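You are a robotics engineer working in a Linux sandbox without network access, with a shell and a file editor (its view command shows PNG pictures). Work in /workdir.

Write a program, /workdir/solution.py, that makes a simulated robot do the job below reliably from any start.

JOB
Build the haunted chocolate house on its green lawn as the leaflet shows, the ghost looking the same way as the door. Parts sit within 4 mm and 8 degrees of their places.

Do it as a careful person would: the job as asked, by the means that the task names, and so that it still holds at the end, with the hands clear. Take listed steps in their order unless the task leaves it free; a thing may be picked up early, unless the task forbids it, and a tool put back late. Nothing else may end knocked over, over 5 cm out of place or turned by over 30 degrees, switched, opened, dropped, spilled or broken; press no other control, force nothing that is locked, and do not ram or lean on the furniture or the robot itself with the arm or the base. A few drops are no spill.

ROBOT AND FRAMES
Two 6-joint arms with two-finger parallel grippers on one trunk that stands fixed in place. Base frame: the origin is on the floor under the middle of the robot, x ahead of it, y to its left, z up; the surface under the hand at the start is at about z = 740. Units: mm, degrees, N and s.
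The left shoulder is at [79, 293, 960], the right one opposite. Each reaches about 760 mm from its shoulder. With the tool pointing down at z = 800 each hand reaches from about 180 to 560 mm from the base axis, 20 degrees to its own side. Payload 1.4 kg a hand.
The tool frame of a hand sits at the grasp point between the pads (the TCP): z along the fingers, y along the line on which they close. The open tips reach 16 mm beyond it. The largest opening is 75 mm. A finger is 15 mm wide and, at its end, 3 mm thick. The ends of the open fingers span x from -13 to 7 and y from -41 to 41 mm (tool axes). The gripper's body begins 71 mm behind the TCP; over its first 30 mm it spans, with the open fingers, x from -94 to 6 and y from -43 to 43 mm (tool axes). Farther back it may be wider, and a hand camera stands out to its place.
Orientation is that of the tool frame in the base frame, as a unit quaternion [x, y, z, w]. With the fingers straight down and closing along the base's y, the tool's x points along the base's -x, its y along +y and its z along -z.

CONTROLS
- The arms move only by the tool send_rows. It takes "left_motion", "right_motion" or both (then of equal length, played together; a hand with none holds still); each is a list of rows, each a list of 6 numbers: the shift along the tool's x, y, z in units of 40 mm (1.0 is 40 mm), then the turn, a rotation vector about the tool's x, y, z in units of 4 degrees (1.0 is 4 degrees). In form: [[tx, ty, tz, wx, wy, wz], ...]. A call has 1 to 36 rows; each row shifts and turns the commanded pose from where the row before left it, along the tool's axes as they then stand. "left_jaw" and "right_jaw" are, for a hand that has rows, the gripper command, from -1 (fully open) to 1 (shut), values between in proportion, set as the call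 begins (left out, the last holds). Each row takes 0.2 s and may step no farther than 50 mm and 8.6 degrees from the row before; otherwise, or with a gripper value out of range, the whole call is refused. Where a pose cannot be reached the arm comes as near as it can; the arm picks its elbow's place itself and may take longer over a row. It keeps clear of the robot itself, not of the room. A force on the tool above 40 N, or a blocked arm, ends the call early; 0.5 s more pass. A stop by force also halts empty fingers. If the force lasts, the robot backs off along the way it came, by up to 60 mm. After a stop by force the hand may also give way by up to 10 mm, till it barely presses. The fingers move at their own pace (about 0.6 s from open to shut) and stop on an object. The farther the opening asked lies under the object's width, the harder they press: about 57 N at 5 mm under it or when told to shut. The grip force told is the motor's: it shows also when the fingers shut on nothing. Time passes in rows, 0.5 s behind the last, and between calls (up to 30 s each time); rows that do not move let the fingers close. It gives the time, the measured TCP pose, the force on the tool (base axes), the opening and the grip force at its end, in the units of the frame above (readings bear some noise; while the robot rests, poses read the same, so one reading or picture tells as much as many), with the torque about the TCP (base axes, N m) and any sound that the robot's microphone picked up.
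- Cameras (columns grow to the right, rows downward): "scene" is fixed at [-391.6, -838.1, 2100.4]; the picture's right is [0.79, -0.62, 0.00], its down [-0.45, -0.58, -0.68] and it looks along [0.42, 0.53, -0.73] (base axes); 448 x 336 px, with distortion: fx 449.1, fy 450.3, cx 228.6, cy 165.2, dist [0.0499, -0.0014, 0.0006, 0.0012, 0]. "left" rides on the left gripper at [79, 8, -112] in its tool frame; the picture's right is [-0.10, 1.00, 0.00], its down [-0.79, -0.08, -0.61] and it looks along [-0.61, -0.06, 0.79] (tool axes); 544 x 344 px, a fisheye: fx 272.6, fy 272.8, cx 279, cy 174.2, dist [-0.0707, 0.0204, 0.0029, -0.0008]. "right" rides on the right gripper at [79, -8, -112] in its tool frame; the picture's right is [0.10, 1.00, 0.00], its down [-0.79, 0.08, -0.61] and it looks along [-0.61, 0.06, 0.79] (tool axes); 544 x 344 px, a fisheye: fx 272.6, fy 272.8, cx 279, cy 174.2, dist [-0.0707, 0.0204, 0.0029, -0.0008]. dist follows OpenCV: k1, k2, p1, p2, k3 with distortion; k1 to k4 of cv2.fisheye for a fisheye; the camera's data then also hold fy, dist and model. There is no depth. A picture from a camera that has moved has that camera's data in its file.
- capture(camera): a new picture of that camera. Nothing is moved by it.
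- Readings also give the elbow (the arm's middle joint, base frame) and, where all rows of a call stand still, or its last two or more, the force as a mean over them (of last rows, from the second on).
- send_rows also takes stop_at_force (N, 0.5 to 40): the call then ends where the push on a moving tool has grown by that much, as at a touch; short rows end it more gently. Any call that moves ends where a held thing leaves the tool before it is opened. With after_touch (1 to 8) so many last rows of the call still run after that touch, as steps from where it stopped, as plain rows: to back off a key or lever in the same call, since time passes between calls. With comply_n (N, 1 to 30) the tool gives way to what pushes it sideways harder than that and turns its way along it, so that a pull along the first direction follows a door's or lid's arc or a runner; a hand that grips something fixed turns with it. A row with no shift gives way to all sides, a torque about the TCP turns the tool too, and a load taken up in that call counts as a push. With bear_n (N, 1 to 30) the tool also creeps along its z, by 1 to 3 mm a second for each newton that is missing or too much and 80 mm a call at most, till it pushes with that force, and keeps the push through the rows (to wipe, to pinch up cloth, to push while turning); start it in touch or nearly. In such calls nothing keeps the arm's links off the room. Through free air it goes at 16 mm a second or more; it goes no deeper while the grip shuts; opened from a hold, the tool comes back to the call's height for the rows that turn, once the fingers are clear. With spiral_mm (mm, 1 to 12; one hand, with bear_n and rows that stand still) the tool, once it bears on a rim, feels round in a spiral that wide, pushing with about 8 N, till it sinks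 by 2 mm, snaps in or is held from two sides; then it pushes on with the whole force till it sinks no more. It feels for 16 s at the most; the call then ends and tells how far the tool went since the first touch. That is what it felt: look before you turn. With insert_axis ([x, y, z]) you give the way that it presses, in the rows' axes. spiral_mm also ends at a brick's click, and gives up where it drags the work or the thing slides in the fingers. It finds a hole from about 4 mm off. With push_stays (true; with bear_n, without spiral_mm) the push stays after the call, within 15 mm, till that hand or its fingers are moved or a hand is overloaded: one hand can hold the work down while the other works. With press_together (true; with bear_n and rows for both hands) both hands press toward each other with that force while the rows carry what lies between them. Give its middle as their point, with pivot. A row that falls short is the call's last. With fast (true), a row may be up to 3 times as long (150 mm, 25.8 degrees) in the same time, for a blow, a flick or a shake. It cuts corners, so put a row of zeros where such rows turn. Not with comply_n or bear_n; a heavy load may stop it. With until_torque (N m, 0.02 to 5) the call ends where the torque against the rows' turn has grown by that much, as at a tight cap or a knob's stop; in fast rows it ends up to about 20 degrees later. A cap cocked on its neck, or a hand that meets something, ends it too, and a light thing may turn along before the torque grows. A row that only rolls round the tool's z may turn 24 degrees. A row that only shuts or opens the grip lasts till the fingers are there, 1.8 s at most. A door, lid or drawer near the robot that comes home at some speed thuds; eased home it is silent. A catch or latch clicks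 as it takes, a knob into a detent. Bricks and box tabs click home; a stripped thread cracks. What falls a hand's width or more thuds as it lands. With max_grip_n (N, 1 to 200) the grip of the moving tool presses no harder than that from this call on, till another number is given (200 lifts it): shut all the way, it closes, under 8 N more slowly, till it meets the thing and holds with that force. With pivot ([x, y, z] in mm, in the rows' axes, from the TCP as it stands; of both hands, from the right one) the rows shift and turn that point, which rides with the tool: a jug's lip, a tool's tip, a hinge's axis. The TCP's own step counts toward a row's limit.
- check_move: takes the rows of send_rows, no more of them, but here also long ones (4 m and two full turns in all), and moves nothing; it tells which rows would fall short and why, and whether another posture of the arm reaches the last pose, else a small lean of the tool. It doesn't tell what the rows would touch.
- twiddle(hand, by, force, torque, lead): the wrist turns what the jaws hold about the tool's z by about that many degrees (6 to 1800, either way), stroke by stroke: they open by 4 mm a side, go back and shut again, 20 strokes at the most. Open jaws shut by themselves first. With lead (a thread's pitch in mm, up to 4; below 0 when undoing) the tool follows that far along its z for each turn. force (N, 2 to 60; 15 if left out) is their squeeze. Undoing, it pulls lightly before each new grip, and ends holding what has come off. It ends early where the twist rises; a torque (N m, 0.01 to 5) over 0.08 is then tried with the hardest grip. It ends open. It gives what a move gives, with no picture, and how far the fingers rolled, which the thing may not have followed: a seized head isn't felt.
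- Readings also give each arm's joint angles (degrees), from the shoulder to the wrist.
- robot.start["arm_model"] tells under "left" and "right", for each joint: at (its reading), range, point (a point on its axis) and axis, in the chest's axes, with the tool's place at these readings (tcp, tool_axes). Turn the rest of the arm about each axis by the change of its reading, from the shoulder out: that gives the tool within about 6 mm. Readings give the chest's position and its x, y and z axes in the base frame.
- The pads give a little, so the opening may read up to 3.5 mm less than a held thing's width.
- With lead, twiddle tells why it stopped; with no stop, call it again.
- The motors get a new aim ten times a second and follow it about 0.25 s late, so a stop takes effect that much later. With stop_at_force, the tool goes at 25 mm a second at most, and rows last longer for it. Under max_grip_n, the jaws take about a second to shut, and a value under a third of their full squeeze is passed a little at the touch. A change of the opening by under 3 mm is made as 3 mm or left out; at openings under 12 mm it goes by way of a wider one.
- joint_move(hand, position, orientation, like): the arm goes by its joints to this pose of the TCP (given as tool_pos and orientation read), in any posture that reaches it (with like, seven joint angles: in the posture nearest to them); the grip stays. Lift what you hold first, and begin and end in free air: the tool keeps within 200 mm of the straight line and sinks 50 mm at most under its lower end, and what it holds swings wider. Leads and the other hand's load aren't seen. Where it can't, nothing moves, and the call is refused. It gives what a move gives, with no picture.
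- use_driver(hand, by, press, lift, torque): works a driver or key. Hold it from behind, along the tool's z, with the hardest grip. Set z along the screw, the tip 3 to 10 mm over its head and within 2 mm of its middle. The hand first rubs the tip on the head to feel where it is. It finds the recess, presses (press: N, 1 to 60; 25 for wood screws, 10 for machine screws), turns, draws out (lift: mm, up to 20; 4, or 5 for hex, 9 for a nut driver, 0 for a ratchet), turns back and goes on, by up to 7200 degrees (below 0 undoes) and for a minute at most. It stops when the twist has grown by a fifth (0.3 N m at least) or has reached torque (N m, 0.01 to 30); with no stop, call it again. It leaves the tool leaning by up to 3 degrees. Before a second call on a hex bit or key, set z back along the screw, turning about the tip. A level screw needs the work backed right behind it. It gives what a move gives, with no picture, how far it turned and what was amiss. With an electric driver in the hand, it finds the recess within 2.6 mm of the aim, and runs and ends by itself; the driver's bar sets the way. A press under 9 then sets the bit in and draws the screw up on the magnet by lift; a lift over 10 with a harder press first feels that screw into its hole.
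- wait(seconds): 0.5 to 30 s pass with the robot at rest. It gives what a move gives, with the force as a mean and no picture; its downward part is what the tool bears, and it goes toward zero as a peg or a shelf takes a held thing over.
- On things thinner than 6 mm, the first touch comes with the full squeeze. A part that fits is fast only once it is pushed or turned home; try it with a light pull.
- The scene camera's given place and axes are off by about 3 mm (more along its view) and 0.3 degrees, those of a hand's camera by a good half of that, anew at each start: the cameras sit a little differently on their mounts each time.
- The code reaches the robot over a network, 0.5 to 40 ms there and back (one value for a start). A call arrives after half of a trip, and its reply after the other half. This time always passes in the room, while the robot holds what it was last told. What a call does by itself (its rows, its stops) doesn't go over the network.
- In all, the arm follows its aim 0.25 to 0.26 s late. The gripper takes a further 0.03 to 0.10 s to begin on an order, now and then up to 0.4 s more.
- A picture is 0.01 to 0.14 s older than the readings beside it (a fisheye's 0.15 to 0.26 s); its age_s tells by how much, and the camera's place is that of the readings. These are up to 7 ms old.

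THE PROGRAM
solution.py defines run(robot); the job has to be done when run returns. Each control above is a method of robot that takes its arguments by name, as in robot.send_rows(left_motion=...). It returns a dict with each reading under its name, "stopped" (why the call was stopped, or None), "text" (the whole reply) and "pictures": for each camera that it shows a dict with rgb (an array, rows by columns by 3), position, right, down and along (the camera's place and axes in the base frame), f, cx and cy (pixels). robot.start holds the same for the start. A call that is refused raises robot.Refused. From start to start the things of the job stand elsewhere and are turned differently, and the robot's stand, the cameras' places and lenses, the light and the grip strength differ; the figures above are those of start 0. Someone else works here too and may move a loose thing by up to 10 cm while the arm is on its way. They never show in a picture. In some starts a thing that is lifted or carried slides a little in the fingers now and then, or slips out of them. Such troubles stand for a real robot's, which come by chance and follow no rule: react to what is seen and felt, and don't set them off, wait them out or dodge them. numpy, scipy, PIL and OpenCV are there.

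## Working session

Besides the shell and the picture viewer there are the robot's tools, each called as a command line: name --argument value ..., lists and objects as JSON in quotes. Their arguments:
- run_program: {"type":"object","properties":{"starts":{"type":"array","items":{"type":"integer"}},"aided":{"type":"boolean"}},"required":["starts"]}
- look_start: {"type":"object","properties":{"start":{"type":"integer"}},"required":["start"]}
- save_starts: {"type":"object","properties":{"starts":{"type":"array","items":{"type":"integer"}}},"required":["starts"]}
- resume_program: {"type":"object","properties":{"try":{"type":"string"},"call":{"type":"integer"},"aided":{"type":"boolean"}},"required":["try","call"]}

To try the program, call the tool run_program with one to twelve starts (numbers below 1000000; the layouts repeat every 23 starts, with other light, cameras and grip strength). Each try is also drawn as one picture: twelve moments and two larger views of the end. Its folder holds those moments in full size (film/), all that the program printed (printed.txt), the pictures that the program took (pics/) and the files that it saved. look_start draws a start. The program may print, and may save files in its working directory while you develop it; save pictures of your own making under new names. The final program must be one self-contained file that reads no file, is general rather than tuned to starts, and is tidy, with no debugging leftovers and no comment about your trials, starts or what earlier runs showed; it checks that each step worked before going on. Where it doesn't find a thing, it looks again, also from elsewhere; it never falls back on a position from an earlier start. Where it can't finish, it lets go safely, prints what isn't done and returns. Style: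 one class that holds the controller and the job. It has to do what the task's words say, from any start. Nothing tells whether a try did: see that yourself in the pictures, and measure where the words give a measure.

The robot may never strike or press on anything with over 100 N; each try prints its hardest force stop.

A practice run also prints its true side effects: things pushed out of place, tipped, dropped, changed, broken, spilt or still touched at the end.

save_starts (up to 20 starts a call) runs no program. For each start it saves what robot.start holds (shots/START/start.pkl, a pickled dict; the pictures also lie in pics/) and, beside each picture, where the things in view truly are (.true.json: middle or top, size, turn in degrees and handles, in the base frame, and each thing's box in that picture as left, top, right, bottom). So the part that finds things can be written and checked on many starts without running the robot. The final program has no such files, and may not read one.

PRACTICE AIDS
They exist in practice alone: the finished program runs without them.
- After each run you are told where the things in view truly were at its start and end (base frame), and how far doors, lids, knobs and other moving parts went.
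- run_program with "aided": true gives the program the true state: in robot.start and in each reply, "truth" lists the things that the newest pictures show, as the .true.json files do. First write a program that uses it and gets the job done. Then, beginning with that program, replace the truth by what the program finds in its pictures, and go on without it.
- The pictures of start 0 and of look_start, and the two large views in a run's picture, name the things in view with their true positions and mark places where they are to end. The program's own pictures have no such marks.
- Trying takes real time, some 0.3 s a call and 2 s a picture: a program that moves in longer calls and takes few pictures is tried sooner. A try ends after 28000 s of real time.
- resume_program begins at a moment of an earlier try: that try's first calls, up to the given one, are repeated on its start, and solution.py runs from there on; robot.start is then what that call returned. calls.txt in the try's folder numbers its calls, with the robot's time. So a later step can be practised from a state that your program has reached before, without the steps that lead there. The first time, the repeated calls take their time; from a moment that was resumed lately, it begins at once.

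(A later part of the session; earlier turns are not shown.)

```bash
cd /workdir && export OMP_NUM_THREADS=1 OPENBLAS_NUM_THREADS=1; awk -F'[][ ]' '$2>=329 && $2<=366' runs/027_start45/log.txt | cut -c1-170 | grep -v "look . lawn.*xx"; python3 dp.py tomb 027_start45 027_start41
```

```text
[329 468.1]   play l 10 gap 28.9 lag [-0.2  0.7 -2. ] [ 0.2 -0.1  0.1] F [1.2, -0.2, 0.0] 
[330 471.5]   play l 14 gap 28.9 lag [-0.   1.1 -0.8] [ 0.1 -0.   0.5] F [-3.1, 0.3, 0.3] 
[331 476.5]   play r 22 gap 74.9 lag [-0.2 -2.1  1.5] [ 0.2  0.1 -0. ] F [-1.0, -1.2, -0.3] 
[331 476.5]   watch from 352 side 0.49 up 0.61 5.0s
[333 477.5]   look r lawn:78/131 side:78/18 door:83/6 moon:100/19 roof:71/109 towe:100/11 spir:80/10 pump:62/29 3.0s
[333 477.5]     in hand [ 0.5  0.  -1.   0.   0.1  0. ]
[334 477.5]   look l lawn:99/262 roof:64/44 towe:75/12 spir:100/4 ghos:64/33 2.6s
[334 477.5]     in hand [ 0.5  0.  -1.   0.   0.1  0. ]
[334 477.5] INSERT tombstone
[335 480.9]   play l 11 gap 28.9 lag [-0.4  0.2 -2. ] [-0.3 -0.2 -0.3] F [1.6, -0.5, -1.1] 
[337 482.0]   look r lawn:77/130 side:81/16 door:83/6 moon:100/19 roof:70/90 towe:100/11 spir:80/10 pump:62/29 3.3s
[337 482.0]     in hand [ 0.5  0.  -1.   0.   0.1  0. ] to seat [  1.   -0.3  14.8   0.1 -10.5   0.2]
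[338 482.0]   look l lawn:97/261 tomb:93/14 roof:60/123 towe:56/9 2.6s
[338 482.0]     in hand [-0.4  0.1  0.4 -0.1  0.2  0.2] to seat [  1.7  -2.   12.8   0.  -10.3  -0.1]
[339 483.8]   play l 2 gap 28.9 lag [-0.2  0.6 -0.1] [-0.   0.1 -0.2] F [1.0, 0.1, 0.1] 
[341 484.8]   look r lawn:76/131 side:75/16 door:83/6 moon:100/19 roof:70/96 towe:100/11 spir:80/10 pump:66/29 3.1s
[341 484.8]     in hand [-0.4  0.1  0.4 -0.1  0.2  0.2] to seat [  1.6   0.6  16.5  -0.1 -11.    0.1]
[342 484.8]   look l lawn:99/258 tomb:100/15 roof:52/120 towe:33/9 2.7s
[342 484.8]     in hand [-1.8  0.   2.4 -0.2  1.2  0.1] to seat [  2.2   0.   13.9  -1.  -10.9  -0. ]
[343 486.8]   play l 3 gap 28.9 lag [-0.1 -0.4 -0.3] [0.1 0.4 0.3] F [0.6, 0.3, -0.5] 
[345 487.8]   look r lawn:73/130 side:75/16 door:67/6 moon:100/19 roof:66/94 towe:100/11 spir:80/10 pump:59/29 3.0s
[345 487.8]     in hand [-1.8  0.   2.4 -0.2  1.2  0.1] to seat [  2.3  -0.4  16.4  -0.4 -11.3  -0.2]
[346 487.8]   look l lawn:99/256 tomb:93/15 roof:66/119 towe:22/9 2.4s
[346 487.8]     in hand [-2.2  0.   3.1 -0.3  1.5  0.1] to seat [  2.2   1.   15.3  -0.6 -11.1  -0.2]
[347 489.4]   play l 2 gap 28.9 lag [ 0.4 -0.4 -0.3] [ 0.1 -0.1 -0.2] F [1.2, -0.1, -1.0] 
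[349 490.4]   look r lawn:75/129 side:75/16 door:100/6 moon:100/19 roof:68/94 towe:100/11 spir:80/10 pump:62/29 4.0s
[349 490.4]     in hand [-2.2  0.   3.1 -0.3  1.5  0.1] to seat [  2.8  -0.2  16.4   0.1 -11.2   0.3]
[350 490.4]   look l lawn:95/274 tomb:93/15 roof:78/116 towe:33/9 3.0s
[350 490.4]     in hand [-2.3  0.1  3.3 -0.3  1.8  0.2] to seat [  2.3   0.2  16.2  -0.1 -11.1   0.3]
[351 494.3]   play l 13 gap 28.9 lag [ 0.5 -0.3  1.4] [ 0.1 -0.1  0.3] F [0.6, 0.1, -0.1] 
[353 495.3]   look r lawn:78/125 side:88/16 door:83/6 moon:100/19 roof:68/92 towe:100/11 spir:80/10 pump:62/29 3.6s
[353 495.3]     in hand [-2.3  0.1  3.3 -0.3  1.8  0.2] to seat [  3.2  -0.1   9.9   0.  -11.3  -0.3]
[354 495.3]   look l lawn:95/258 tomb:65/23 roof:70/119 towe:56/9 2.6s
[354 495.3]     in hand [-2.6  0.1  3.6 -0.2  1.8  0.2] to seat [  3.8  -0.7   9.6  -0.  -11.4  -0.2]
[355 499.1]   play l 13 gap 28.9 lag [ 0.5 -0.9  4.3] [ 0.2  0.2 -0.1] F [-0.6, -0.5, 0.5] 
[357 500.1]   look r lawn:80/127 side:88/16 door:83/6 moon:100/19 roof:72/95 towe:100/11 spir:80/10 pump:62/29 4.3s
[357 500.1]     in hand [-2.6  0.1  3.6 -0.2  1.8  0.2] to seat [ 0.6 -0.4  1.4 -0.2 -0.2  0.1]
[358 500.1]   look l lawn:97/313 tomb:93/14 roof:90/122 towe:89/9 ghos:54/13 2.8s
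[358 500.1]     in hand [-2.9  0.1  3.9 -0.2  2.2  0.2] to seat [ 1.   0.8  1.1 -0.5 -0.3  0.1]
[359 503.4]   play l 10 gap 28.9 lag [1.3 0.8 1.1] [-0.1 -0.5 -0.2] F [-3.3, 0.0, -0.2] 
[361 504.4]   look r lawn:81/124 side:75/16 door:50/6 moon:100/19 roof:73/95 towe:100/11 spir:80/10 pump:66/29 3.7s
[361 504.4]     in hand [-2.9  0.1  3.9 -0.2  2.2  0.2] to seat [ 0.5  1.3 -2.6  0.4  0.2  0.1]
[362 504.4]   look l lawn:95/293 tomb:100/13 roof:89/122 towe:78/9 ghos:64/11 3.1s
[362 504.4]     in hand [-2.9  0.1  3.9 -0.2  2.4  0.2] to seat [ 0.9  0.4 -3.3  0.3  0.1  0.1]
[363 505.9]   play l 1 gap 28.9 lag [0.5 0.7 1.4] [-0.2 -0.  -0.1] F [-2.4, 0.9, -0.1] 
[364 506.8]   play l 1 gap 54.0 lag [0.5 0.1 0.9] [-0.1 -0.3  0. ] F [0.4, -0.1, -0.8] 
[365 508.7]   play l 7 gap 54.0 lag [ 0.6 -1.3  0.2] [ 0.  -0.2 -0.1] F [0.0, 0.0, -0.8] 
027_start45 334 lean 24 w 30    watch from 352 side 0.49 u
   351 [ 2.3  0.2 16.2 -0.1] -50.9,-59.2 z789 t11 y0 -> [ 3.8 -0.7  9.6 -0. ] -52.1,-57.6 z783 t12 y-1 F-0
027_start45 391 lean 0 w 30    watch from 349 side 0.57 u
   400 [ 2.3  0.5 16.3  0.5] -93.9,-59.6 z784 t11 y0 -> [ 1.6  2.1 12.4 -0.1] -93.5,-61.8 z780 t12 y-1 F4
   417 [ 2.5 -1.  17.3 -0.3] -93.9,-59.6 z785 t12 y-1 -> [ 3.4 -2.1 12.7  0.2] -95.1,-58.0 z780 t12 y-1 F4
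   446 [ 3.   1.1 17.   0.3] -94.9,-61.6 z784 t12 y-1 -> [ 1.9  0.7  9.  -0.1] -93.3,-60.4 z777 t12 y-1 F-0
027_start41 387 lean 24 w 30    watch from 442 side 0.72 u
   400 [-2.8  0.2 15.8 -0.2] -55.0,-61.2 z787 t12 y0 -> [-0.9 -0.8  8.8  0.8] -57.3,-58.4 z781 t12 y0 F-0
027_start41 435 lean 8 w 30    watch from 349 side 0.15 u
   444 [-2.  -0.6 16.9  0.1] -97.4,-60.3 z781 t11 y1 -> [-2.6 -0.  11.3 -0.1] -96.3,-61.2 z776 t12 y1 F2
   453 [-2.9 -0.3 16.  -0.1] -96.3,-61.2 z782 t12 y1 -> [-1.9 -0.8 10.1  0. ] -97.4,-60.3 z776 t12 y1 F2
```

```bash
cd /workdir && export OMP_NUM_THREADS=1 OPENBLAS_NUM_THREADS=1; python3 zo.py 55 027_start45:338,350,349 027_start41:391,394,437 2>&1 | tail -7
```

```text
    r=R(run,n);b=Dev(Proxy(r));b.resume(f'runs/{run}/ck{n:03d}_look.pkl');b.robot.n=n-1;b.reply=r.last or b.reply;b.checkpoint=lambda t:None
  File "/workdir/lk.py", line 19, in __init__
    s.cam,s.pic,s.last,s.cap=picture(run,n)
                             ~~~~~~~^^^^^^^
  File "/workdir/lk.py", line 10, in picture
    k=[c[0] for c in caps].index(n); cam=caps[k][2]['camera']
ValueError: 437 is not in list
```

View /tmp/m.png

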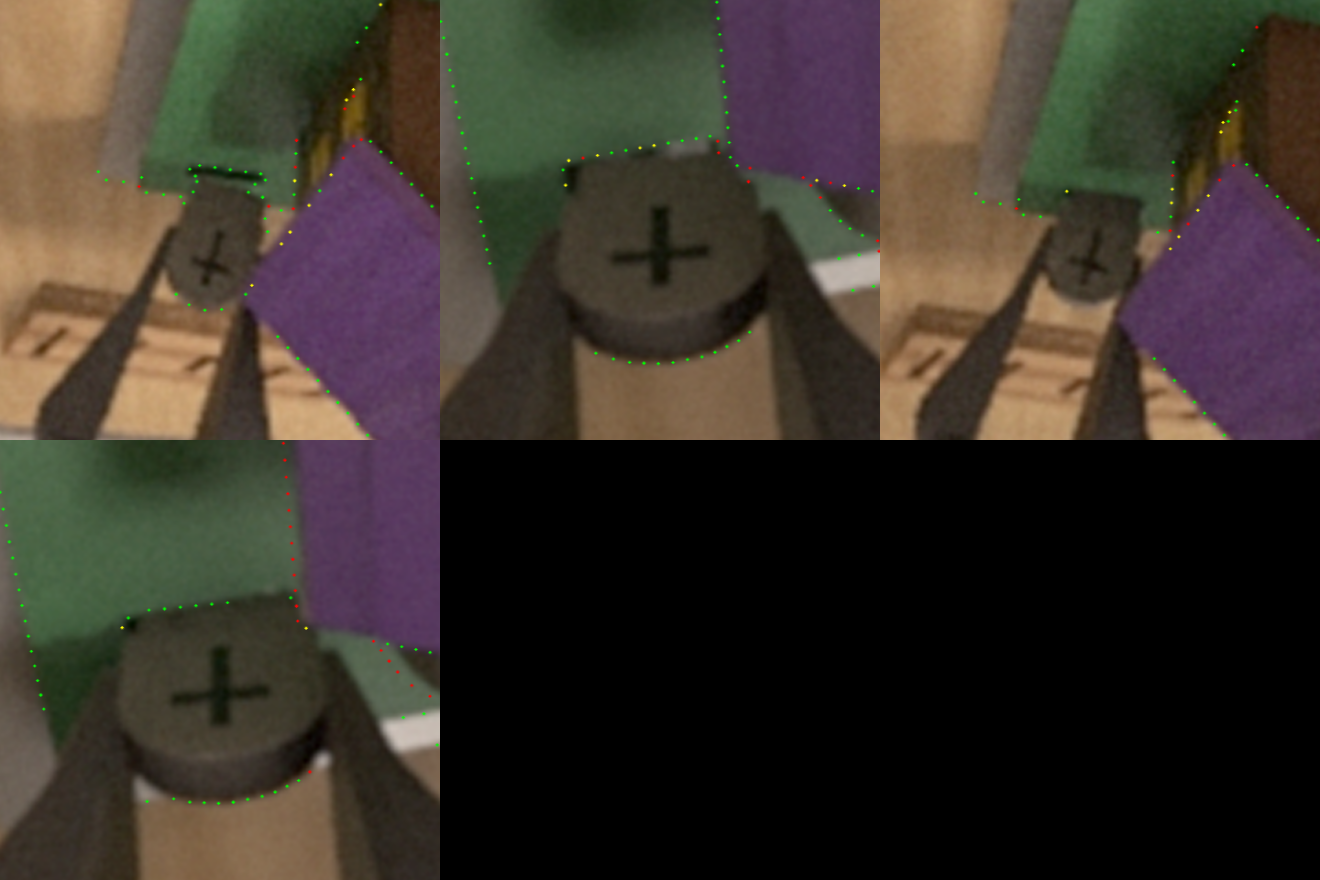

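```bash
cd /workdir && export OMP_NUM_THREADS=1 OPENBLAS_NUM_THREADS=1; grep "look" runs/027_start41/log.txt | awk -F'[][ ]' '$2>=384 && $2<=445 {printf "%s%s ", $2,$8}'; python3 zo.py 55 027_start45:338,350,349 027_start41:391,390,443 2>&1 | tail -7
```

```text
386r 387l 390r 391l 394r 395l 398r 399l 402r 403l 406r 407l 412r 416l 419l 422l 425l 428l 434r 435l 438r 439l 442r 443l 338 [  1.   -0.3  14.8   0.1 -10.5   0.2] [  1.7  -2.   12.8   0.  -10.3  -0.1] 0.9285714285714286 14
350 [  2.8  -0.2  16.4   0.1 -11.2   0.3] [  2.3   0.2  16.2  -0.1 -11.1   0.3] 0.9333333333333333 15
349 [  2.8  -0.2  16.4   0.1 -11.2   0.3] [  2.8  -0.2  16.4   0.1 -11.2   0.3] 0.0 0
391 [-0.8  0.1 17.2 -0.2 10.7  0.2] [ 0.4 -1.7 17.9 -3.6 10.3  0.7] 0.8518518518518519 27
390 [-0.8  0.1 17.1 -0.2 10.7  0.2] [-0.8  0.1 17.2 -0.2 10.7  0.2] 0.0 0
443 [-2.  -0.3 17.3  0.3 11.   0.1] [-2.  -0.6 16.9  0.1 10.9  0. ] 0.0 0
```

View /tmp/m.png

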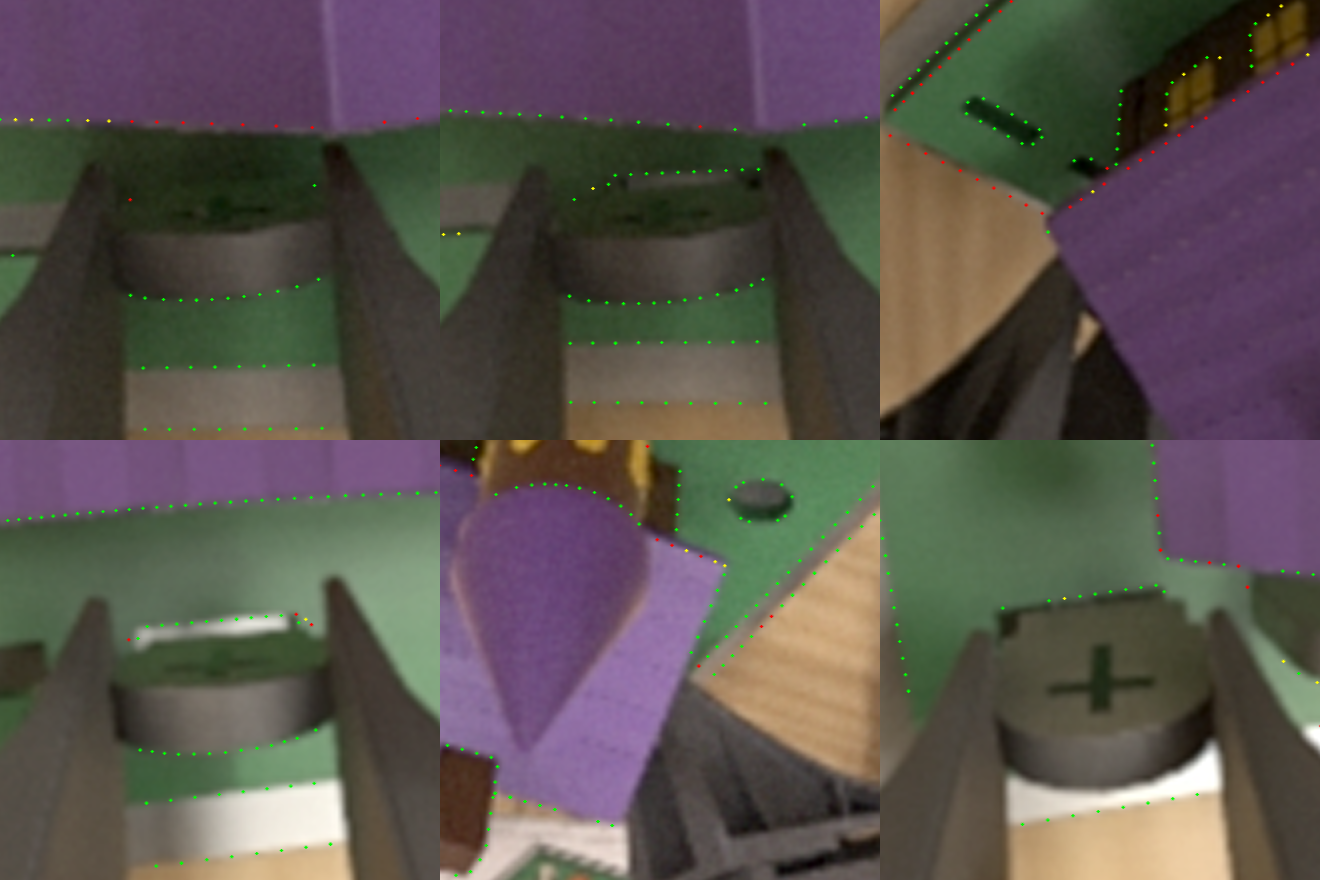

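```bash
cd /workdir && export OMP_NUM_THREADS=1 OPENBLAS_NUM_THREADS=1; python3 - <<'E'
from ed import F
F('p3').sub('''        """Fits a thing where it was, by colours or by edges alone, or where it has slid if that is clearly better."""
''','''        """Fits a thing where it was, by colours or by edges alone, or where it has slid if that is clearly better.

        How a thing sits between the fingers is left open only to a good view from the other hand.
        """
        if self.in_hand(thing) and thing is not view.arm.held and len(self.outline(view, [thing]).owner) >= 20:
            self.loosen(thing, self.slack(thing) * thing.doubt)
            thing.doubt = 0.03
''')
F('p2').sub("attempts=0, misses=0,","attempts=0, misses=0, doubt=1.0,")
F('p2').sub("contour(thing.shape, pose, view.lens, spacing)","contour(thing.shape, pose, view.lens, spacing / (1 + 0.6 * self.in_hand(thing)))")
F('p4').sub("""                    self.watcher = watcher
                    return self.loosen(thing, self.slack(thing))
""","""                    self.watcher, thing.doubt = watcher, 1.0
                    return
""")
F('p4').sub("        self.loosen(thing, self.slack(thing) / (30 if self.watcher else 400))\n","        self.loosen(thing, self.slack(thing) / 400)\n")
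F('p4').sub("            self.loosen(arm.tool, spread(*JOLT / 2))\n","")
F('dev').sub("dict(dropped=None, origin=None, misses=0)","dict(dropped=None, origin=None, misses=0, doubt=1.0)")
r=F('/workdir/rp.py')
r.sub("ck*_insert.pkl","ck*_watch.pkl")
r.sub("base,seat=b.aim;out=[];count=0","base=th.base;b.watcher=b.arms[OTHER[arm.hand]];out=[];count=0;first=True")
r.sub("                if c[1]=='send_rows' and (arm","                if not first and c[1]=='send_rows' and (arm")
r.sub("                b.resting=True;b.look_holding(arm);count+=1","                if first and os.environ.get('J'): b.loosen(th,b.slack(th))\n                b.resting=True;b.look_holding(arm);count+=1;first=False")
r.sub("'y',out[:,1].round(0).astype(int),'z',out[:,2].round(0).astype(int),","'y',out[:,1].round(0).astype(int),'z',out[:,2].round(0).astype(int),'tilt %.1f'%as_step(th.pose@arm.grasp.pose)[4],")
E
(N=10 python3 rp.py tomb 027_start35 027_start36 027_start37 027_start38  027_start39 > /tmp/rpa.txt 2>&1 &
N=10 python3 rp.py tomb 027_start45 027_start46 027_start41 027_start40 027_start43 027_start88 > /tmp/rpb.txt 2>&1; wait); cat /tmp/rpa.txt /tmp/rpb.txt
```

```text
Traceback (most recent call last):
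  File "/workdir/rp.py", line 42, in <module>
    if c[1]=='send_rows' and len(c[2][arm.hand+'_motion']) in (13,10):
                                 ~~~~^^^^^^^^^^^^^^^^^^^^
KeyError: 'left_motion'
Traceback (most recent call last):
  File "/workdir/rp.py", line 42, in <module>
    if c[1]=='send_rows' and len(c[2][arm.hand+'_motion']) in (13,10):
                                 ~~~~^^^^^^^^^^^^^^^^^^^^
KeyError: 'left_motion'
```

```bash
cd /workdir && export OMP_NUM_THREADS=1 OPENBLAS_NUM_THREADS=1; sed -i "s/if c\[1\]=='send_rows' and len(c\[2\]\[arm.hand+'_motion'\]) in (13,10)/if not first and c[1]=='send_rows' and len(c[2][arm.hand+'_motion']) in (13,10)/" rp.py
(N=10 python3 rp.py tomb 027_start35 027_start36 027_start37 027_start38  027_start39 > /tmp/rpa.txt 2>&1 &
N=10 python3 rp.py tomb 027_start45 027_start46 027_start41 027_start40 027_start43 027_start88 > /tmp/rpb.txt 2>&1; wait); cat /tmp/rpa.txt /tmp/rpb.txt
```

```text
start35 352 y [0 1 0 1 0 1 1 1 1 1] z [1 0 1 0 0 0 1 0 0 0] tilt 0.0
start35 429 y [-1 -1 -1 -1  0  0  0  0  0  0] z [ 0 -1  0  0  0 -1 -1  0  0  0] tilt -0.8
start35 525 y [1 1 1 1 0 1 0 0 0 0] z [1 0 0 0 0 0 1 0 0 1] tilt -1.6
start35 609 y [ 1  0  0  0 -1  0  0 -1  0  0] z [ 1  0  0  0  0 -1  0  1  0  1] tilt -1.0
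start35 697 y [ 0 -1  0  0  0  0  0  0  0  0] z [ 1  0  0 -1  0  0  0  0  1  0] tilt -0.4
start35 777 y [-1  0  0  0 -1  0  0 -1] z [ 0  1  1  1  0 -1 -1 -2] tilt -0.6
start36 364 y [-1  0  0  0  0  0  1  0  0  1] z [-1  0  0  0  0  0  0  0  0  0] tilt 0.3
start37 433 y [ 0 -1 -1 -1  0  0  0 -1  0] z [-1 -1 -2 -1 -1 -1 -1 -1 -2] tilt 0.3
start38 281 y [1 0 1 0] z [ 1  0 -1 -3] tilt 2.2
start38 318 y [0 0 1 1 1 0 0 1 1 1] z [ 1  1  1  0  1  1 -1  0  0  0] tilt 0.9
start39 499 y [0 1 0 0] z [0 0 0 0] tilt 0.6
start39 537 y [-1  0  0  0 -1] z [ 1  0  0 -1  0] tilt 0.2
rms [0.8 0.6 0.7] >2: [0. 0. 0.] 100
start45 330 y [ 0  0  0  0  0 -1  0  0] z [1 1 0 0 0 0 0 0] tilt 1.0
start45 387 y [ 0  0  0  0 -1  0  0  0  0  0] z [1 1 1 1 0 0 0 0 0 0] tilt -0.8
start46 404 y [1 1 1 1] z [0 0 1 0] tilt 0.4
start46 445 y [0 0 0 0 1 0 0 0 0 0] z [1 1 1 1 1 1 1 2 2 1] tilt 1.5
start41 383 y [ 0  0  0  0 -1  0] z [-1 -1 -1 -2 -1 -2] tilt 0.3
start41 431 y [1 2 1 1 1 0 1 1 0 1] z [4 1 2 1 1 1 2 1 1 0] tilt -1.8
start40 501 y [ 0 -1 -1  0  0] z [ 0 -1 -1 -1 -3] tilt 2.1
start40 542 y [0 0 0 0 0] z [1 1 1 1 1] tilt 0.6
start43 396 y [1 1 0 0] z [0 1 0 1] tilt -1.2
start88 326 y [-1  0  0  0] z [1 0 0 0] tilt -0.2
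start88 364 y [1 0 0 0] z [0 1 1 1] tilt 0.7
rms [0.8 0.6 1. ] >2: [0.  0.  0.1] 70
```

```bash
cd /workdir && export OMP_NUM_THREADS=1 OPENBLAS_NUM_THREADS=1; 
(for k in side moon towe; do echo $k; N=7 python3 rp.py $k 027_start37 027_start41 027_start44 027_start40; done > /tmp/rpa.txt 2>&1 &
for k in door spir ghos pump; do echo $k; N=7 python3 rp.py $k 027_start38 027_start41 027_start43 027_start45; done > /tmp/rpb.txt 2>&1; wait); cat /tmp/rpa.txt /tmp/rpb.txt
```

```text
side
start37 055 y [ 0  0 -1 -1 -1 -1 -1] z [ 0 -1 -1 -2 -2 -2 -2] tilt -0.2
start37 101 y [0 1 1 0 1] z [-1 -2 -1 -1 -2] tilt -0.5
start41 038 y [1 1 1 1] z [ 0  0 -1  0] tilt -0.5
start41 072 y [0 0 0 0] z [1 0 0 0] tilt -0.3
start44 054 y [ 0 -1 -1 -1 -1] z [ 2  0 -1 -1 -1] tilt -0.5
start44 092 y [0 1 0 0] z [ 0  0  0 -1] tilt -0.5
start40 054 y [ 0  0  0  0  0 -1  0] z [ 0  0  0 -1 -1 -1  0] tilt -2.8
start40 130 y [0 0 1 0 0 0 1] z [ 1  0  0 -1  0  0 -1] tilt -0.5
rms [0.6 0.6 0.9] >2: [0. 0. 0.] 43
moon
start37 155 y [ 0 -1 -1  0  0] z [ 0 -1 -2 -1 -2] tilt -0.1
start41 106 y [ 0  0  0  0  1 -1  0] z [-1 -2 -2 -2 -2 -2 -2] tilt 1.2
start44 142 y [ 0 -1  0  0  0] z [ 0 -1  0  0  0] tilt -0.3
start40 213 y [ 0  0  0 -1  0  0  0] z [ 0  0 -1  0  0  0 -1] tilt -0.1
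rms [0.8 0.4 1.2] >2: [0.  0.  0.2] 24
towe
start37 294 y [-1  0  0  0  0  0 -1] z [0 1 0 0 1 0 0] tilt -0.2
start41 290 y [ 0  1 -2  0  0  0  1] z [2 2 0 1 2 1 0] tilt 0.7
start44 310 y [ 0 -2 -2  0  0  1 -1] z [1 1 0 2 2 3 3] tilt 10.9
start40 412 y [1 0 0 1 1 1 0] z [1 0 1 0 0 1 0] tilt -0.2
rms [0.6 0.8 1.2] >2: [0.  0.  0.2] 28
door
start38 144 y [0 0 0 0] z [ 0 -1 -1 -1] tilt -0.5
start41 215 y [-1  0  0  0] z [0 0 0 0] tilt -1.2
start43 164 y [0 0 0 0 1] z [-1  0 -1 -1  0] tilt -0.6
start45 160 y [0 0 0 0 0 0 0] z [-1  0 -1  0  0  0  0] tilt -0.5
rms [0.9 0.3 0.6] >2: [0.1 0.  0. ] 20
spir
start38 247 y [1 1 0 0] z [ 0  0  0 -1] tilt 0.2
start41 341 y [1 1 1 0 0] z [-1  0  0  0  0] tilt 0.4
start43 325 y [0 0 0 0] z [-1 -1 -1  0] tilt -4.5
start45 296 y [ 0 -1  0  0] z [ 0 -1  0  0] tilt 1.1
rms [0.6 0.5 0.5] >2: [0. 0. 0.] 17
ghos
start38 445 y [-1 -1 -1 -1 -1 -1 -1] z [1 1 1 1 1 1 1] tilt -9.6
start41 545 y [-1 -1 -1  0  0  0] z [2 2 1 1 0 0] tilt -1.8
start43 471 y [ 0  0 -1  0  0  0  0] z [1 1 1 0 1 1 1] tilt -0.5
start45 521 y [-1  0  0 -1 -1] z [ 0  0 -1  0  0] tilt 0.7
rms [0.5 0.8 1. ] >2: [0. 0. 0.] 25
pump
start38 389 y [ 0  0 -1 -1 -1  0  0] z [1 1 0 0 1 1 1] tilt -0.6
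start41 496 y [ 0 -1  0  0 -1  0 -1] z [1 1 1 2 1 1 1] tilt -4.7
start43 434 y [-2 -1 -2 -1] z [-2 -2 -2 -2] tilt -0.2
start45 481 y [ 0  0 -1  0] z [1 1 0 0] tilt -2.5
rms [0.5 0.8 1.3] >2: [0.  0.1 0.1] 22
```

```bash
cd /workdir && export OMP_NUM_THREADS=1 OPENBLAS_NUM_THREADS=1; python3 - <<'E'
from ed import F
p1,p2,p3,p4=(F(f'p{k}') for k in (1,2,3,4))
p1.sub('''elbow up; NaN beyond reach."""''','''elbow up; beyond reach the arm is straight."""''')
p1.cut("    with np.errstate(invalid='ignore'):","    return np.stack([-side * heading",
"""    shoulder = np.degrees(np.arctan2(out, up) - np.arccos(np.clip((a * a + c * c - b * b) / (2 * a * c), -1, 1)))
    elbow = np.degrees(np.arccos(np.clip((c * c - a * a - b * b) / (2 * a * b), -1, 1)) + np.arctan2(*FOREARM[::-1]))
""")
p1.cut("def joint_room(joints):","\n\n# ---------------------------------------------------------------- pictures",'''def joint_room(joints):
    """Degrees left to the nearest joint limit, or millimetres to the arm's full stretch; negative beyond reach.

    A stretched arm bends its wrist less far, and the wrist has to stay in front of the shoulder's upright axis.
    """
    upper, fore, hand = np.moveaxis(np.radians(np.cumsum(joints[..., 1:4], -1)), -1, 0)
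    out = UPPER_ARM * np.sin(upper) + FOREARM[0] * np.sin(fore) - FOREARM[1] * np.cos(fore)
    up = UPPER_ARM * np.cos(upper) + FOREARM[0] * np.cos(fore) + FOREARM[1] * np.sin(fore)
    return np.min([np.minimum(joints - LOWER, UPPER - joints).min(-1), STRETCH - np.hypot(out, up),
                   74 + 0.21 * joints[..., 2] - joints[..., 3], (out + WRIST * np.sin(hand) - 20) / 4], 0)
''')
p1.sub("UPPER_ARM, FOREARM, WRIST = 264.0, (245.0, 60.0), 74.0","UPPER_ARM, FOREARM, WRIST, STRETCH = 264.0, (245.0, 60.0), 74.0, 514.5")
p2.sub("""    'ghost': [((0, 0, 33), ALL_ROUND, 31, 24, 0)],""","""    'ghost': [((0, 0, 33), ALL_ROUND, 31, 24, 0), ((0, 0, 43), ALL_ROUND, 29.5, 24, 1.5)],""")
p2.sub("""             ((84.3, -11.6, 16), (5.7, 185.7), 49, 17, 0)],""","""             ((84.3, -11.6, 16), (5.7, 185.7), 49, 17, 0), ((56.5, -52.2, 16), (97.6, 277.6), 39.4, 12, 0.5),
             ((-96, -74.7, 16), FACES, 20.5, 5, 0.8), ((88, -72.7, 16), FACES, 24.6, 14, 0.8),
             ((112.7, -48, 16), EDGES, 24.6, 14, 0.8)],""")
p2.sub("A tray is pinched by the web between two of its holes.","A tray is pinched by the web between two of its holes, or between a hole and its side.")
p2.sub("HOPELESS, HANDING_ON, DRAG_COST = 40.0, 3.0, 2.5","HOPELESS, AWKWARD, HANDING_ON, DRAG_COST = 40.0, 10.0, 3.0, 2.5")
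p3.sub("self.clearance(arm, np.nan_to_num(joints), grasp.width, others)","self.clearance(arm, joints, grasp.width, others)")
p3.sub("""        if not np.isfinite(rows).all():
            raise RuntimeError('a pose is out of reach')
""","")
p3.sub("""        poses = [arm.command, *arm_frames(arm.hand, np.array(postures))[-1]]
""","""        if joint_room(np.array(postures)).min() < min(-7, joint_room(self.posture(arm)) - 1):
            raise RuntimeError('a pose is out of reach')
        poses = [arm.command, *arm_frames(arm.hand, np.array(postures))[-1]]
""")
p3.sub("""        if not np.isfinite(path).all():
            raise RuntimeError('a pose is out of reach')
""","")
p3.sub("""        free[free] = self.strain(tray, poses[free], [np.inf if grasp.cost > 1.2 else 0 for grasp in tray.grasps]).min(1) < 8
""","""        carried = self.bulk(tray, tray.pose)
        extras = [0 if grasp.cost < 1.7 and hand_room(tray.pose @ grasp.pose, grasp.width + 5, carried) > 4 else np.inf
                  for grasp in tray.grasps]
        free[free] = self.strain(tray, poses[free], extras).min(1) < 8
""")
p4.sub("                if pose[2, 3] < 2.5:\n","                if pose[2, 3] < 2.5 and length(pose[:2, 3]) < 3.5:\n")
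p4.cut("    def hand_on(self","        stands, costs = self.stands(thing)",'''    def hand_on(self, thing, limit=np.inf):
        """Sets a part down on the table where a hand can take it on to its place within a cost. Returns whether it did."""
        goals = self.goals(thing)
''')
p4.cut("            plan = self.plan(thing, [stand], goals, 6) and","    def put(self","""            onward = self.plan(thing, [stand], goals, 6)
            if onward and onward.cost > limit:
                break
            plan = onward and self.plan(thing, [self.place(thing)], self.alike(thing, stand))
            if plan:
                self.take(plan)
                self.put(plan.arm, None, self.alike(thing, stand))
                return True
        return False

""")
p4.sub("    def seated(self, part):","""    def goals(self, part):
        return self.place(part.base) @ self.seats(part)

    def seated(self, part):""")
p3.sub("for goal in self.place(thing.base) @ self.seats(thing)","for goal in self.goals(thing)")
p4.cut("        for cover in self.parts:","    def parts_left(self):","""        for cover in self.parts:
            if cover.kind == COVERS.get(part.kind) and cover.parent is cover.base and part.parent is part.base:
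                return self.hand_on(cover)
        upright, bare = self.upright(part), len(self.family(self.lawn)) == 1
        if upright and bare and (self.shift_lawn() or self.fetch_early()):
            return
        if upright and 'gable' not in part.kind and self.put_block_back():
            return
        if part.kind == 'ghost' and upright:
            self.find_face(part)
        plan = (upright or part.kind != 'ghost') and self.plan(part, [self.place(part)], self.goals(part))
        cost = plan.cost if plan else np.inf
        if not upright and cost > AWKWARD + 4:
            self.recover(part, plan)
        elif not (upright and cost > AWKWARD and self.ease(part, cost)):
            if not plan:
                raise RuntimeError(f'no hand can bring the {part.kind} to its place')
            self.take(plan)
            self.put(plan.arm, part.base, self.seats(part))

""")
p4.sub("    def pass_on(self, arm):",'''    def fetch_early(self):
        """Brings a loose part nearer if the house would later bar the way to it. Returns whether it did."""
        memory, barred = self.remember(), None
        for part in self.parts:
            if part.parent is None and part.pose is not None and not part.attempts:
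                barred = barred if self.plan(part, [part.pose], [part.pose], 6) else part
            part.parent, part.pose = part.base, self.seats(part)[0]
        self.restore(memory)
        if barred:
            barred.attempts += 1
        return barred and self.known(barred.base) and self.hand_on(barred)

    def ease(self, part, cost):
        """Moves the block, the lawn or a part itself so that its step costs less. Returns whether it did."""
        if part.kind in LOOSE:
            return self.hand_on(part, cost - HANDING_ON) or cost == np.inf and self.shift_lawn()
        return part.parent is self.block and self.draw_block_near() or self.shift_lawn() or self.hand_on(part, cost - 2 * HANDING_ON)

    def pass_on(self, arm):''')
t=F('/workdir/pt.py')
t.sub("        done=super().drag(tray,path)\n","""        done=super().drag(tray,path)
        if done and s.rng is not None:
            turned=as_step(between(path[0],tray.pose))[5]
            tray.pose=tray.pose@as_pose([*s.rng.normal(0,4,2),0,0,0,s.rng.normal(0,1.5)-np.clip(.08*turned,-6,6)])
""")
t.sub("        super().take(plan)\n","""        root=s.root(plan.thing)
        if s.rng is not None and not s.moved and s.rng.random()<.12 and not(root is s.lawn and len(s.family(root))>1):
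            s.moved=True
            for _ in range(50):
                d=s.rng.uniform(40,100)*AROUND[s.rng.integers(12)];pose=shift(*d)@root.pose@turn(Z,s.rng.uniform(-15,15))
                if s.table_room(root,pose[None],(1,.7,.35))[0]>15 and min(length(pose[:2,3]-[79,y]) for y in(-293,293))<650:
                    root.pose=pose;s.o.append('MOVED %s%s'%(root.kind,d[:2].round()));raise RuntimeError('moved')
        super().take(plan)
    def let_go(s,arm,base=None,seat=None):
        th=arm.held
        if base and s.rng is not None: s.lawn.pose=s.lawn.pose@as_pose(s.rng.normal(0,1,6)*[1.5,1.5,0,0,0,.4])
        super().let_go(arm,base,seat)
        if th.kind=='roof' and base and s.rng is not None: th.pose=seat@shift(y=np.clip(s.rng.normal(0,1.2),-2.5,2.5))
""")
t.sub("b.st=st;t0=time.time()","b.st=st;t0=time.time();b.rng=None;b.moved=False")
t.sub("        rng=np.random.default_rng(st+int(os.environ['NOISE']))\n","        rng=b.rng=np.random.default_rng(st+int(os.environ['NOISE']))\n")
t.sub("a.offsets=rng.normal(0,2,6);a.base.pose=as_pose(rng.normal(0,1,6)*[7,5,5,.3,.3,.3])","a.offsets=rng.normal(0,1,6)*[.6,1,.6,3,1.8,1.8];a.base.pose=shift(0,0,960)@as_pose(rng.normal(0,1,6)*[5,5,3,.3,.7,.3])@shift(0,0,-960)")
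t.sub(",'|',*['%s%.0f'%kv for kv in b.c.items()],'|',*b.w,flush=True)",",'|',*['%s%.0f'%kv for kv in b.c.items()],*(b.w if os.environ.get('W') else ()),flush=True)")
t.sub("float(o.split('c')[-1])<5.2 and o[:4] not in ('tomb','roof')","float(o.split('c')[-1])<8.5 and o[:4] not in ('tomb','lawn')")
E
python3 - <<'E'
exec(open('/workdir/src/p1.py').read())
j=np.array([[10,40,e,20,90,0] for e in (14,24,26,30,35,45,60)],float);print(joint_room(j), joint_room(j[0]))
E
NOISE=100 ./ptall.sh $(seq 0 22) 2>&1 | cut -c1-400
```

```text
[-10.           0.           1.20028662   3.43244455   7.0973887
  17.31444506  36.        ] -10.0
 1 Trouble: moved
 1 0 sim 465 s, 167 calls, 139 pics, cpu 20 MOVED block[ 84. -49.] roof:r-40/24 c8.8 spir:r-24/24 c10.5 tomb:l-56/24 c9.6 tomb:l+16/24 c8.4 pump:r+24/24 c8.8 takes 12 | tom>roo5
 1 Trouble: moved
 1 1 sim 545 s, 200 calls, 155 pics, cpu 23 DRAG lawn[-80.   0. -80.] lawn:l-32/17 c7.2 DRAG block[-120.    0.   10.] DRAG block[ 80.   0. -10.] DRAG block[40.  0. -0.] spir:r-24/24 c10.5 MOVED spire[-73. -42.] spir:r-24/24 c10.5 tomb:l-56/24 c9.4 tomb:l+8/24 c8.4 pump:r+8/24 c11.9 takes 16 |
 1 Trouble: moved
 1 2 sim 529 s, 195 calls, 154 pics, cpu 22 DRAG block[-60.   0.   0.] MOVED block[25. 43.] DRAG block[ 40. -60.  -0.] roof:l-48/24 c9.3 towe:l-40/24 c9.8 spir:l-40/24 c9.9 tomb:l+16/24 c7.6 tomb:l+0/24 c7.3 takes 15 | tom>tom4 gho>pum5
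 1 Trouble: moved
 1 3 sim 484 s, 168 calls, 139 pics, cpu 20 roof:r-56/24 c9.0 MOVED roof[ 34. -59.] roof:r-56/24 c9.0 spir:l-48/24 c9.7 tomb:l-56/24 c9.7 tomb:l+24/24 c8.2 takes 12 | tom>roo6
 1 4 sim 505 s, 186 calls, 146 pics, cpu 38 DRAG lawn[-40.   0.  60.] lawn:l+0/17 c6.2 spir:l+0/24 c9.1 tomb:l+24/24 c7.3 tomb:l+0/24 c7.4 pump:l+8/24 c8.9 ghos:l-40/24 c9.2 takes 13 | tom>tom5
 1 Trouble: moved
 1 5 sim 489 s, 174 calls, 143 pics, cpu 20 DRAG lawn[-120.   40.   -0.] lawn:l-32/17 c7.1 roof:r-56/24 c8.8 MOVED tower[ 0. 84.] spir:l-32/24 c10.1 tomb:l+16/24 c7.7 tomb:l+0/24 c7.3 ghos:r-48/24 c9.5 takes 13 | tom>tom4 gho>pum6
 1 6 sim 488 s, 174 calls, 143 pics, cpu 21 DRAG lawn[-80. -40. -80.] lawn:l+0/17 c6.4 roof:r-56/24 c8.7 spir:l+0/24 c8.8 tomb:l+24/24 c7.4 tomb:l+16/24 c7.9 takes 12 | tom>tom4 gho>tow5
 1 Trouble: moved
 1 7 sim 539 s, 193 calls, 153 pics, cpu 27 DRAG lawn[-80. -40.   0.] lawn:l+0/17 c6.2 spir:r-32/24 c10.1 tomb:l+24/24 c7.4 tomb:l+8/24 c11.8 pump:l+0/24 c9.3 MOVED ghost[ 38. -66.] takes 14 | tom>roo3 tom>tom3
 1 Trouble: moved
 1 8 sim 502 s, 179 calls, 146 pics, cpu 19 DRAG block[-80. -20.  20.] MOVED block[-48. -28.] towe:l-64/24 c9.3 spir:l-40/24 c10.0 tomb:l+24/24 c7.5 tomb:l+0/24 c7.4 pump:l+0/24 c9.2 ghos:r-40/24 c9.2 takes 13 | tom>tom5
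 1 Trouble: moved
 1 9 sim 537 s, 199 calls, 153 pics, cpu 31 MOVED roof[ 40. -70.] spir:r-24/24 c10.5 DRAG lawn[-40. -40.  40.] lawn:l-8/14 c7.1 tomb:l+16/24 c8.7 tomb:l+0/24 c6.1 tomb:r+8/24 c8.9 pump:l+0/24 c9.7 takes 15 |
 1 Trouble: moved
 1 10 sim 477 s, 174 calls, 143 pics, cpu 22 DRAG lawn[-40. -40. -20.] lawn:l+0/17 c6.3 spir:r+0/24 c9.0 MOVED spire[24. 41.] spir:r+0/24 c9.0 tomb:l+24/24 c8.1 tomb:l+16/24 c8.6 pump:r-8/24 c11.7 takes 13 | tom>tom5 pum>roo5 gho>pum4
 1 Trouble: moved
 1 11 sim 541 s, 194 calls, 151 pics, cpu 18 DRAG lawn[-80. -40. 160.] lawn:l-32/5 c10.6 DRAG block[-80.   0. -40.] moon:l-56/24 c9.1 DRAG block[80.  0. 40.] roof:r-64/24 c9.7 MOVED tower[36. 21.] spir:r-32/24 c10.1 tomb:l-56/24 c9.3 tomb:l+16/24 c8.7 takes 15 |
 1 12 sim 499 s, 176 calls, 135 pics, cpu 21 DRAG lawn[-80. -40.  80.] lawn:l+0/12 c7.1 spir:r-24/24 c10.5 tomb:l+24/24 c7.8 tomb:l+0/24 c7.4 takes 12 | tom>tom5
 1 13 sim 484 s, 175 calls, 143 pics, cpu 15 DRAG lawn[-40. -80.  40.] lawn:l-8/17 c6.3 moon:l-56/24 c9.0 roof:l-56/24 c8.8 spir:l-16/24 c9.7 tomb:l-56/24 c9.0 tomb:l+0/24 c9.4 takes 12 | gho>tow5
 1 Trouble: moved
 1 14 sim 523 s, 191 calls, 151 pics, cpu 29 DRAG lawn[-40.  40.  80.] lawn:l+0/17 c6.2 MOVED block[ 72. -42.] DRAG block[-80.  60. -40.] DRAG block[ 80. -60.  40.] spir:l+0/24 c9.0 tomb:l-48/24 c11.8 tomb:l-8/24 c12.0 pump:l+32/24 c9.3 takes 15 | tom>roo4 tom>tom3
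 1 15 sim 475 s, 166 calls, 139 pics, cpu 16 spir:r-48/24 c9.5 tomb:l+24/24 c7.2 tomb:l+0/24 c9.3 takes 11 |
 1 Trouble: moved
 1 16 sim 518 s, 188 calls, 150 pics, cpu 22 DRAG lawn[-40.   0.  80.] lawn:l-8/12 c6.9 MOVED lawn[-34.  59.] roof:r-56/24 c9.8 spir:r-24/24 c10.5 DRAG lawn[ 40. -80.  60.] lawn:l-24/14 c8.0 tomb:l-56/24 c9.3 tomb:l+8/24 c8.7 pump:r+8/24 c9.0 ghos:r-56/24 c10.7 takes 14 | law>roo-2 law>tow-20
 1 Trouble: moved
 1 17 sim 530 s, 193 calls, 151 pics, cpu 19 DRAG lawn[-40. -40. 140.] lawn:l-48/5 c10.6 MOVED lawn[ 33. -57.] DRAG lawn[-80.   0. 120.] lawn:l-40/5 c9.6 DRAG block[-40.   0.  20.] DRAG block[ 40.   0. -20.] roof:r-56/24 c8.9 spir:r-40/24 c9.8 tomb:l+24/24 c8.0 tomb:l+16/24 c8.8 takes 15 | tom>tom5
 1 Trouble: moved
 1 18 sim 507 s, 184 calls, 147 pics, cpu 21 DRAG block[-80.   0. -10.] DRAG block[80.  0. 10.] spir:r-24/24 c10.5 MOVED spire[-78. -45.] spir:r-24/24 c10.5 tomb:l+16/24 c7.7 tomb:l-16/24 c10.4 pump:l+0/24 c9.0 takes 14 | tom>roo3
 1 Trouble: moved
 1 19 sim 485 s, 176 calls, 143 pics, cpu 21 spir:l-32/24 c10.1 DRAG lawn[ 40. -80.  40.] lawn:r-32/14 c8.0 tomb:l+24/24 c7.7 tomb:l+0/24 c7.4 pump:r+16/16 c11.4 MOVED pumpkin[ 0. 72.] pump:r-48/24 c9.9 takes 13 | law>tow6 tom>tom5 pum>roo4
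 1 20 sim 478 s, 173 calls, 139 pics, cpu 21 DRAG lawn[-40.   0. -20.] lawn:l-24/17 c6.6 spir:l-32/24 c10.1 tomb:l+24/24 c7.4 tomb:l+0/24 c7.3 takes 12 | tom>tom5
 1 Trouble: moved
 1 21 sim 561 s, 212 calls, 164 pics, cpu 29 DRAG lawn[-40.   0.  -0.] lawn:l-32/17 c7.1 MOVED block[-50. -29.] roof:r-56/24 c8.8 spir:l-48/24 c9.6 tomb:l+16/24 c7.7 tomb:l+0/24 c7.3 pump:l+8/24 c11.8 ghos:l-24/24 c9.7 takes 16 | tom>tom5 pum>roo2 pum>doo6
 1 Trouble: moved
 1 22 sim 478 s, 174 calls, 143 pics, cpu 22 DRAG lawn[-80.  40.  40.] lawn:l+0/17 c6.2 MOVED block[36. 63.] spir:l+0/24 c8.8 tomb:l+24/24 c7.4 tomb:l-16/24 c10.1 pump:l+0/24 c8.7 takes 13 | tom>roo4
```

```bash
cd /workdir && export OMP_NUM_THREADS=1 OPENBLAS_NUM_THREADS=1; cat > pts.sh <<'E'
#!/bin/bash
# noisy planning test, short output: pts.sh SEED
NOISE=$1 ./ptall.sh $(seq 0 22) 2>&1 | grep -v "Trouble: moved" | python3 -c "
import sys,re
for l in sys.stdin:
    if ' sim ' not in l: print(l.strip()[:200]);continue
    st=l.split()[1];late='DRAG lawn' in l.split('tomb')[0].split('spir')[-1] and 'spir' in l or 'DRAG lawn' in l[l.find('tomb'):]
    bad=[m for m in re.findall(r'\w+:\S+ c[\d.]+',l) if float(m.split('c')[-1])>11 or '-72' in m]
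    takes=int(re.search(r'takes (\d+)',l)[1])
    if late or bad or takes>15 or 'FAILED' in l: print(st,'LATE'*late,'FAILED'*('FAILED' in l),takes,*bad,'|',l.split('|')[-1].strip())
"
E
chmod +x pts.sh; ./pts.sh 200; echo; timeout 280 ./pts.sh 300
```

```text
1   17 | 
8   16 | tom>tom6
9   12 tomb:l+40/24 c11.2 | tom>roo5
13 LATE  14 | law>doo3 law>roo-3 law>tow-20 tom>roo5 gho>tow5
14   14 tomb:l+8/24 c11.9 | tom>roo3 tom>tom3
16   17 | 
17   16 | 
19 LATE  13 | tom>tom6
24 Trouble: no hand can bring the pumpkin to its place
1 Not done: pumpkin, ghost
22   13 tomb:l-8/24 c11.6 | tom>roo4
Still running in the background as job /tmp/bash_jobs.1000/4f668efadbd4 (pid 13949).
```

```bash
cd /workdir && export OMP_NUM_THREADS=1 OPENBLAS_NUM_THREADS=1; pkill -f pt.py; grep -l "Not done" /tmp/pt/*; cat > a.py <<'E'
import os,sys
os.environ['NOISE']='200'
exec(open('pt.py').read().replace("if __name__=='__main__':","if 1:").replace("b.build()","b.advance0=b.advance;ATTEMPTS=5;b.build();import collections"))
exec('def why'+open('wb.py').read().split('def why')[1].split('if __name__')[0])
part=b.parts_left()[0];goals=b.goals(part)
print(part.kind,as_step(b.place(part)),'lawn',as_step(b.lawn.pose),'edge',b.edge)
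for arm in b.arms.values():
    S=collections.Counter(why(b,arm,part,b.place(part),g,False)[0] for g in part.grasps)
    G=collections.Counter(why(b,arm,part,goals[0],g,True)[0] for g in part.grasps)
    print(arm.hand,dict(S),dict(G))
E
for s in 20 21; do python3 a.py $s 2>&1 | uniq -c | cut -c1-420; done
```

```text
/tmp/pt/21.txt
      1 Trouble: moved
      1 20 sim 482 s, 174 calls, 143 pics, cpu 30 DRAG lawn[-40.   0. -20.] lawn:l-24/17 c6.6 spir:l-24/24 c10.5 tomb:l+24/24 c7.3 MOVED block[50. 29.] tomb:l+24/24 c7.4 tomb:l+0/24 c7.3 takes 13 | tom>tom5
      1 Traceback (most recent call last):
      1   File "/workdir/a.py", line 5, in <module>
      1     part=b.parts_left()[0];goals=b.goals(part)
      1          ~~~~~~~~~~~~~~^^^
      1 IndexError: list index out of range
      1 Trouble: moved
      5 Trouble: no hand can bring the pumpkin to its place
      1 Not done: pumpkin, ghost
      1 21 sim 477 s, 175 calls, 133 pics, cpu 50 DRAG lawn[-40.   0.  -0.] lawn:l-32/17 c7.1 DRAG block[-60.  40.  70.] DRAG block[ 60. -40. -60.] roof:r-64/24 c9.6 towe:l-24/24 c8.9 MOVED tower[-25. -44.] towe:l-24/24 c9.0 spir:l-48/24 c9.8 tomb:l+16/24 c7.9 tomb:l+0/24 c7.4 takes 14 | tom>tom5
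      1 pumpkin [ 700. -259.  740.    0.    0.  -53.] lawn [508.8 174.  740.    0.    0.   -3.9] edge 334
      1 left {'reach': 456} {'room': 146, 'reach': 304, 'ok': 3, 'dip': 3}
      1 right {'room': 15, 'reach': 430, 'ok': 11} {'room': 29, 'reach': 425, 'dip': 2}
```

```bash
cd /workdir && export OMP_NUM_THREADS=1 OPENBLAS_NUM_THREADS=1; python3 - <<'E'
from ed import F
p1,p2,p3,p4=(F(f'p{k}') for k in (1,2,3,4))
p3.sub("strain[:, k, useful] = 10 / (free * joint_room(self.joints_for(arm, tools)) - 4).clip(10 / HOPELESS)","strain[:, k, useful] = 14 / (free * joint_room(self.joints_for(arm, tools)) - 5).clip(14 / HOPELESS)")
p3.sub('''    def drag_path(self, tray, cost_at):
        """The poses along which to drag a tray to where the given cost and the way cost least; one pose if it stays."""
''','''    def drag_path(self, tray, cost_at, staying=-DRAG_COST):
        """The poses along which to drag a tray to where the given cost and the way cost least; one pose if it stays."""
''')
p3.sub("""        costs[here] -= DRAG_COST
""","""        costs += np.random.default_rng(tray.attempts).uniform(0, min(tray.attempts, DRAG_COST), costs.shape)
        costs[here] += staying
""")
p4.sub("""                        self.let_go(arm)
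                return True
        return False
""","""                        self.let_go(arm)
                return True
        tray.attempts += len(path) > 1
        return False
""")
p4.sub("def shift_lawn(self):","def shift_lawn(self, staying=-DRAG_COST):")
p4.sub("self.drag_path(self.lawn, cost_at))","self.drag_path(self.lawn, cost_at, staying))")
p4.cut("        if part.kind in LOOSE:\n            return self.hand_on(part, cost - HANDING_ON)","    def pass_on","""        if part.kind in LOOSE:
            eased = self.hand_on(part, cost - HANDING_ON)
        else:
            eased = (part.parent is self.block and self.draw_block_near() or self.shift_lawn()
                     or self.hand_on(part, cost - 2 * HANDING_ON))
        return eased or cost == np.inf and self.shift_lawn(HOPELESS)

""")
E
timeout 560 ./pts.sh 200
```

```text
8   16 | tom>tom6
9   12 tomb:l+40/24 c11.2 | tom>roo5
10   13 pump:r+0/24 c13.0 | tom>roo3 gho>roo6 gho>pum3
13 LATE  14 | law>doo3 law>roo-3 law>tow-20 pum>roo5 gho>tow5
14   14 tomb:l+8/24 c11.9 | tom>roo3 tom>tom3
16   17 | 
17   16 | 
19 LATE  13 pump:r+16/24 c11.1 | law>tow-3 tom>tom6 pum>roo4
24 Trouble: no hand can bring the pumpkin to its place
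1 Not done: pumpkin, ghost
22   13 tomb:l-8/24 c11.6 | tom>roo4
```

```bash
cd /workdir && timeout 570 ./pts.sh 300
```

```text
1   16 | pum>doo1 pum>roo3
4   16 | tom>tom5 gho>tow6
7   16 tomb:l-48/24 c11.7 | tom>roo3 pum>roo5
9   11 tomb:l+40/24 c11.6 | tom>roo5
10   14 tomb:l-48/24 c11.7 | tom>roo3
11   14 moon:l-72/24 c11.1 | 
13   13 tomb:l-48/24 c11.7 tomb:l-8/24 c12.1 tomb:l-8/24 c12.1 | tom>roo4 tom>tom3
14   16 tomb:l-8/24 c11.5 | tom>roo4
16   17 | gho>pum4
17   16 | gho>tow6
18 LATE  16 | law>roo-3 law>tow-19
21 LATE  19 pump:r-48/24 c13.8 | law>roo-12 law>doo-4 tom>tom5 pum>roo1
```

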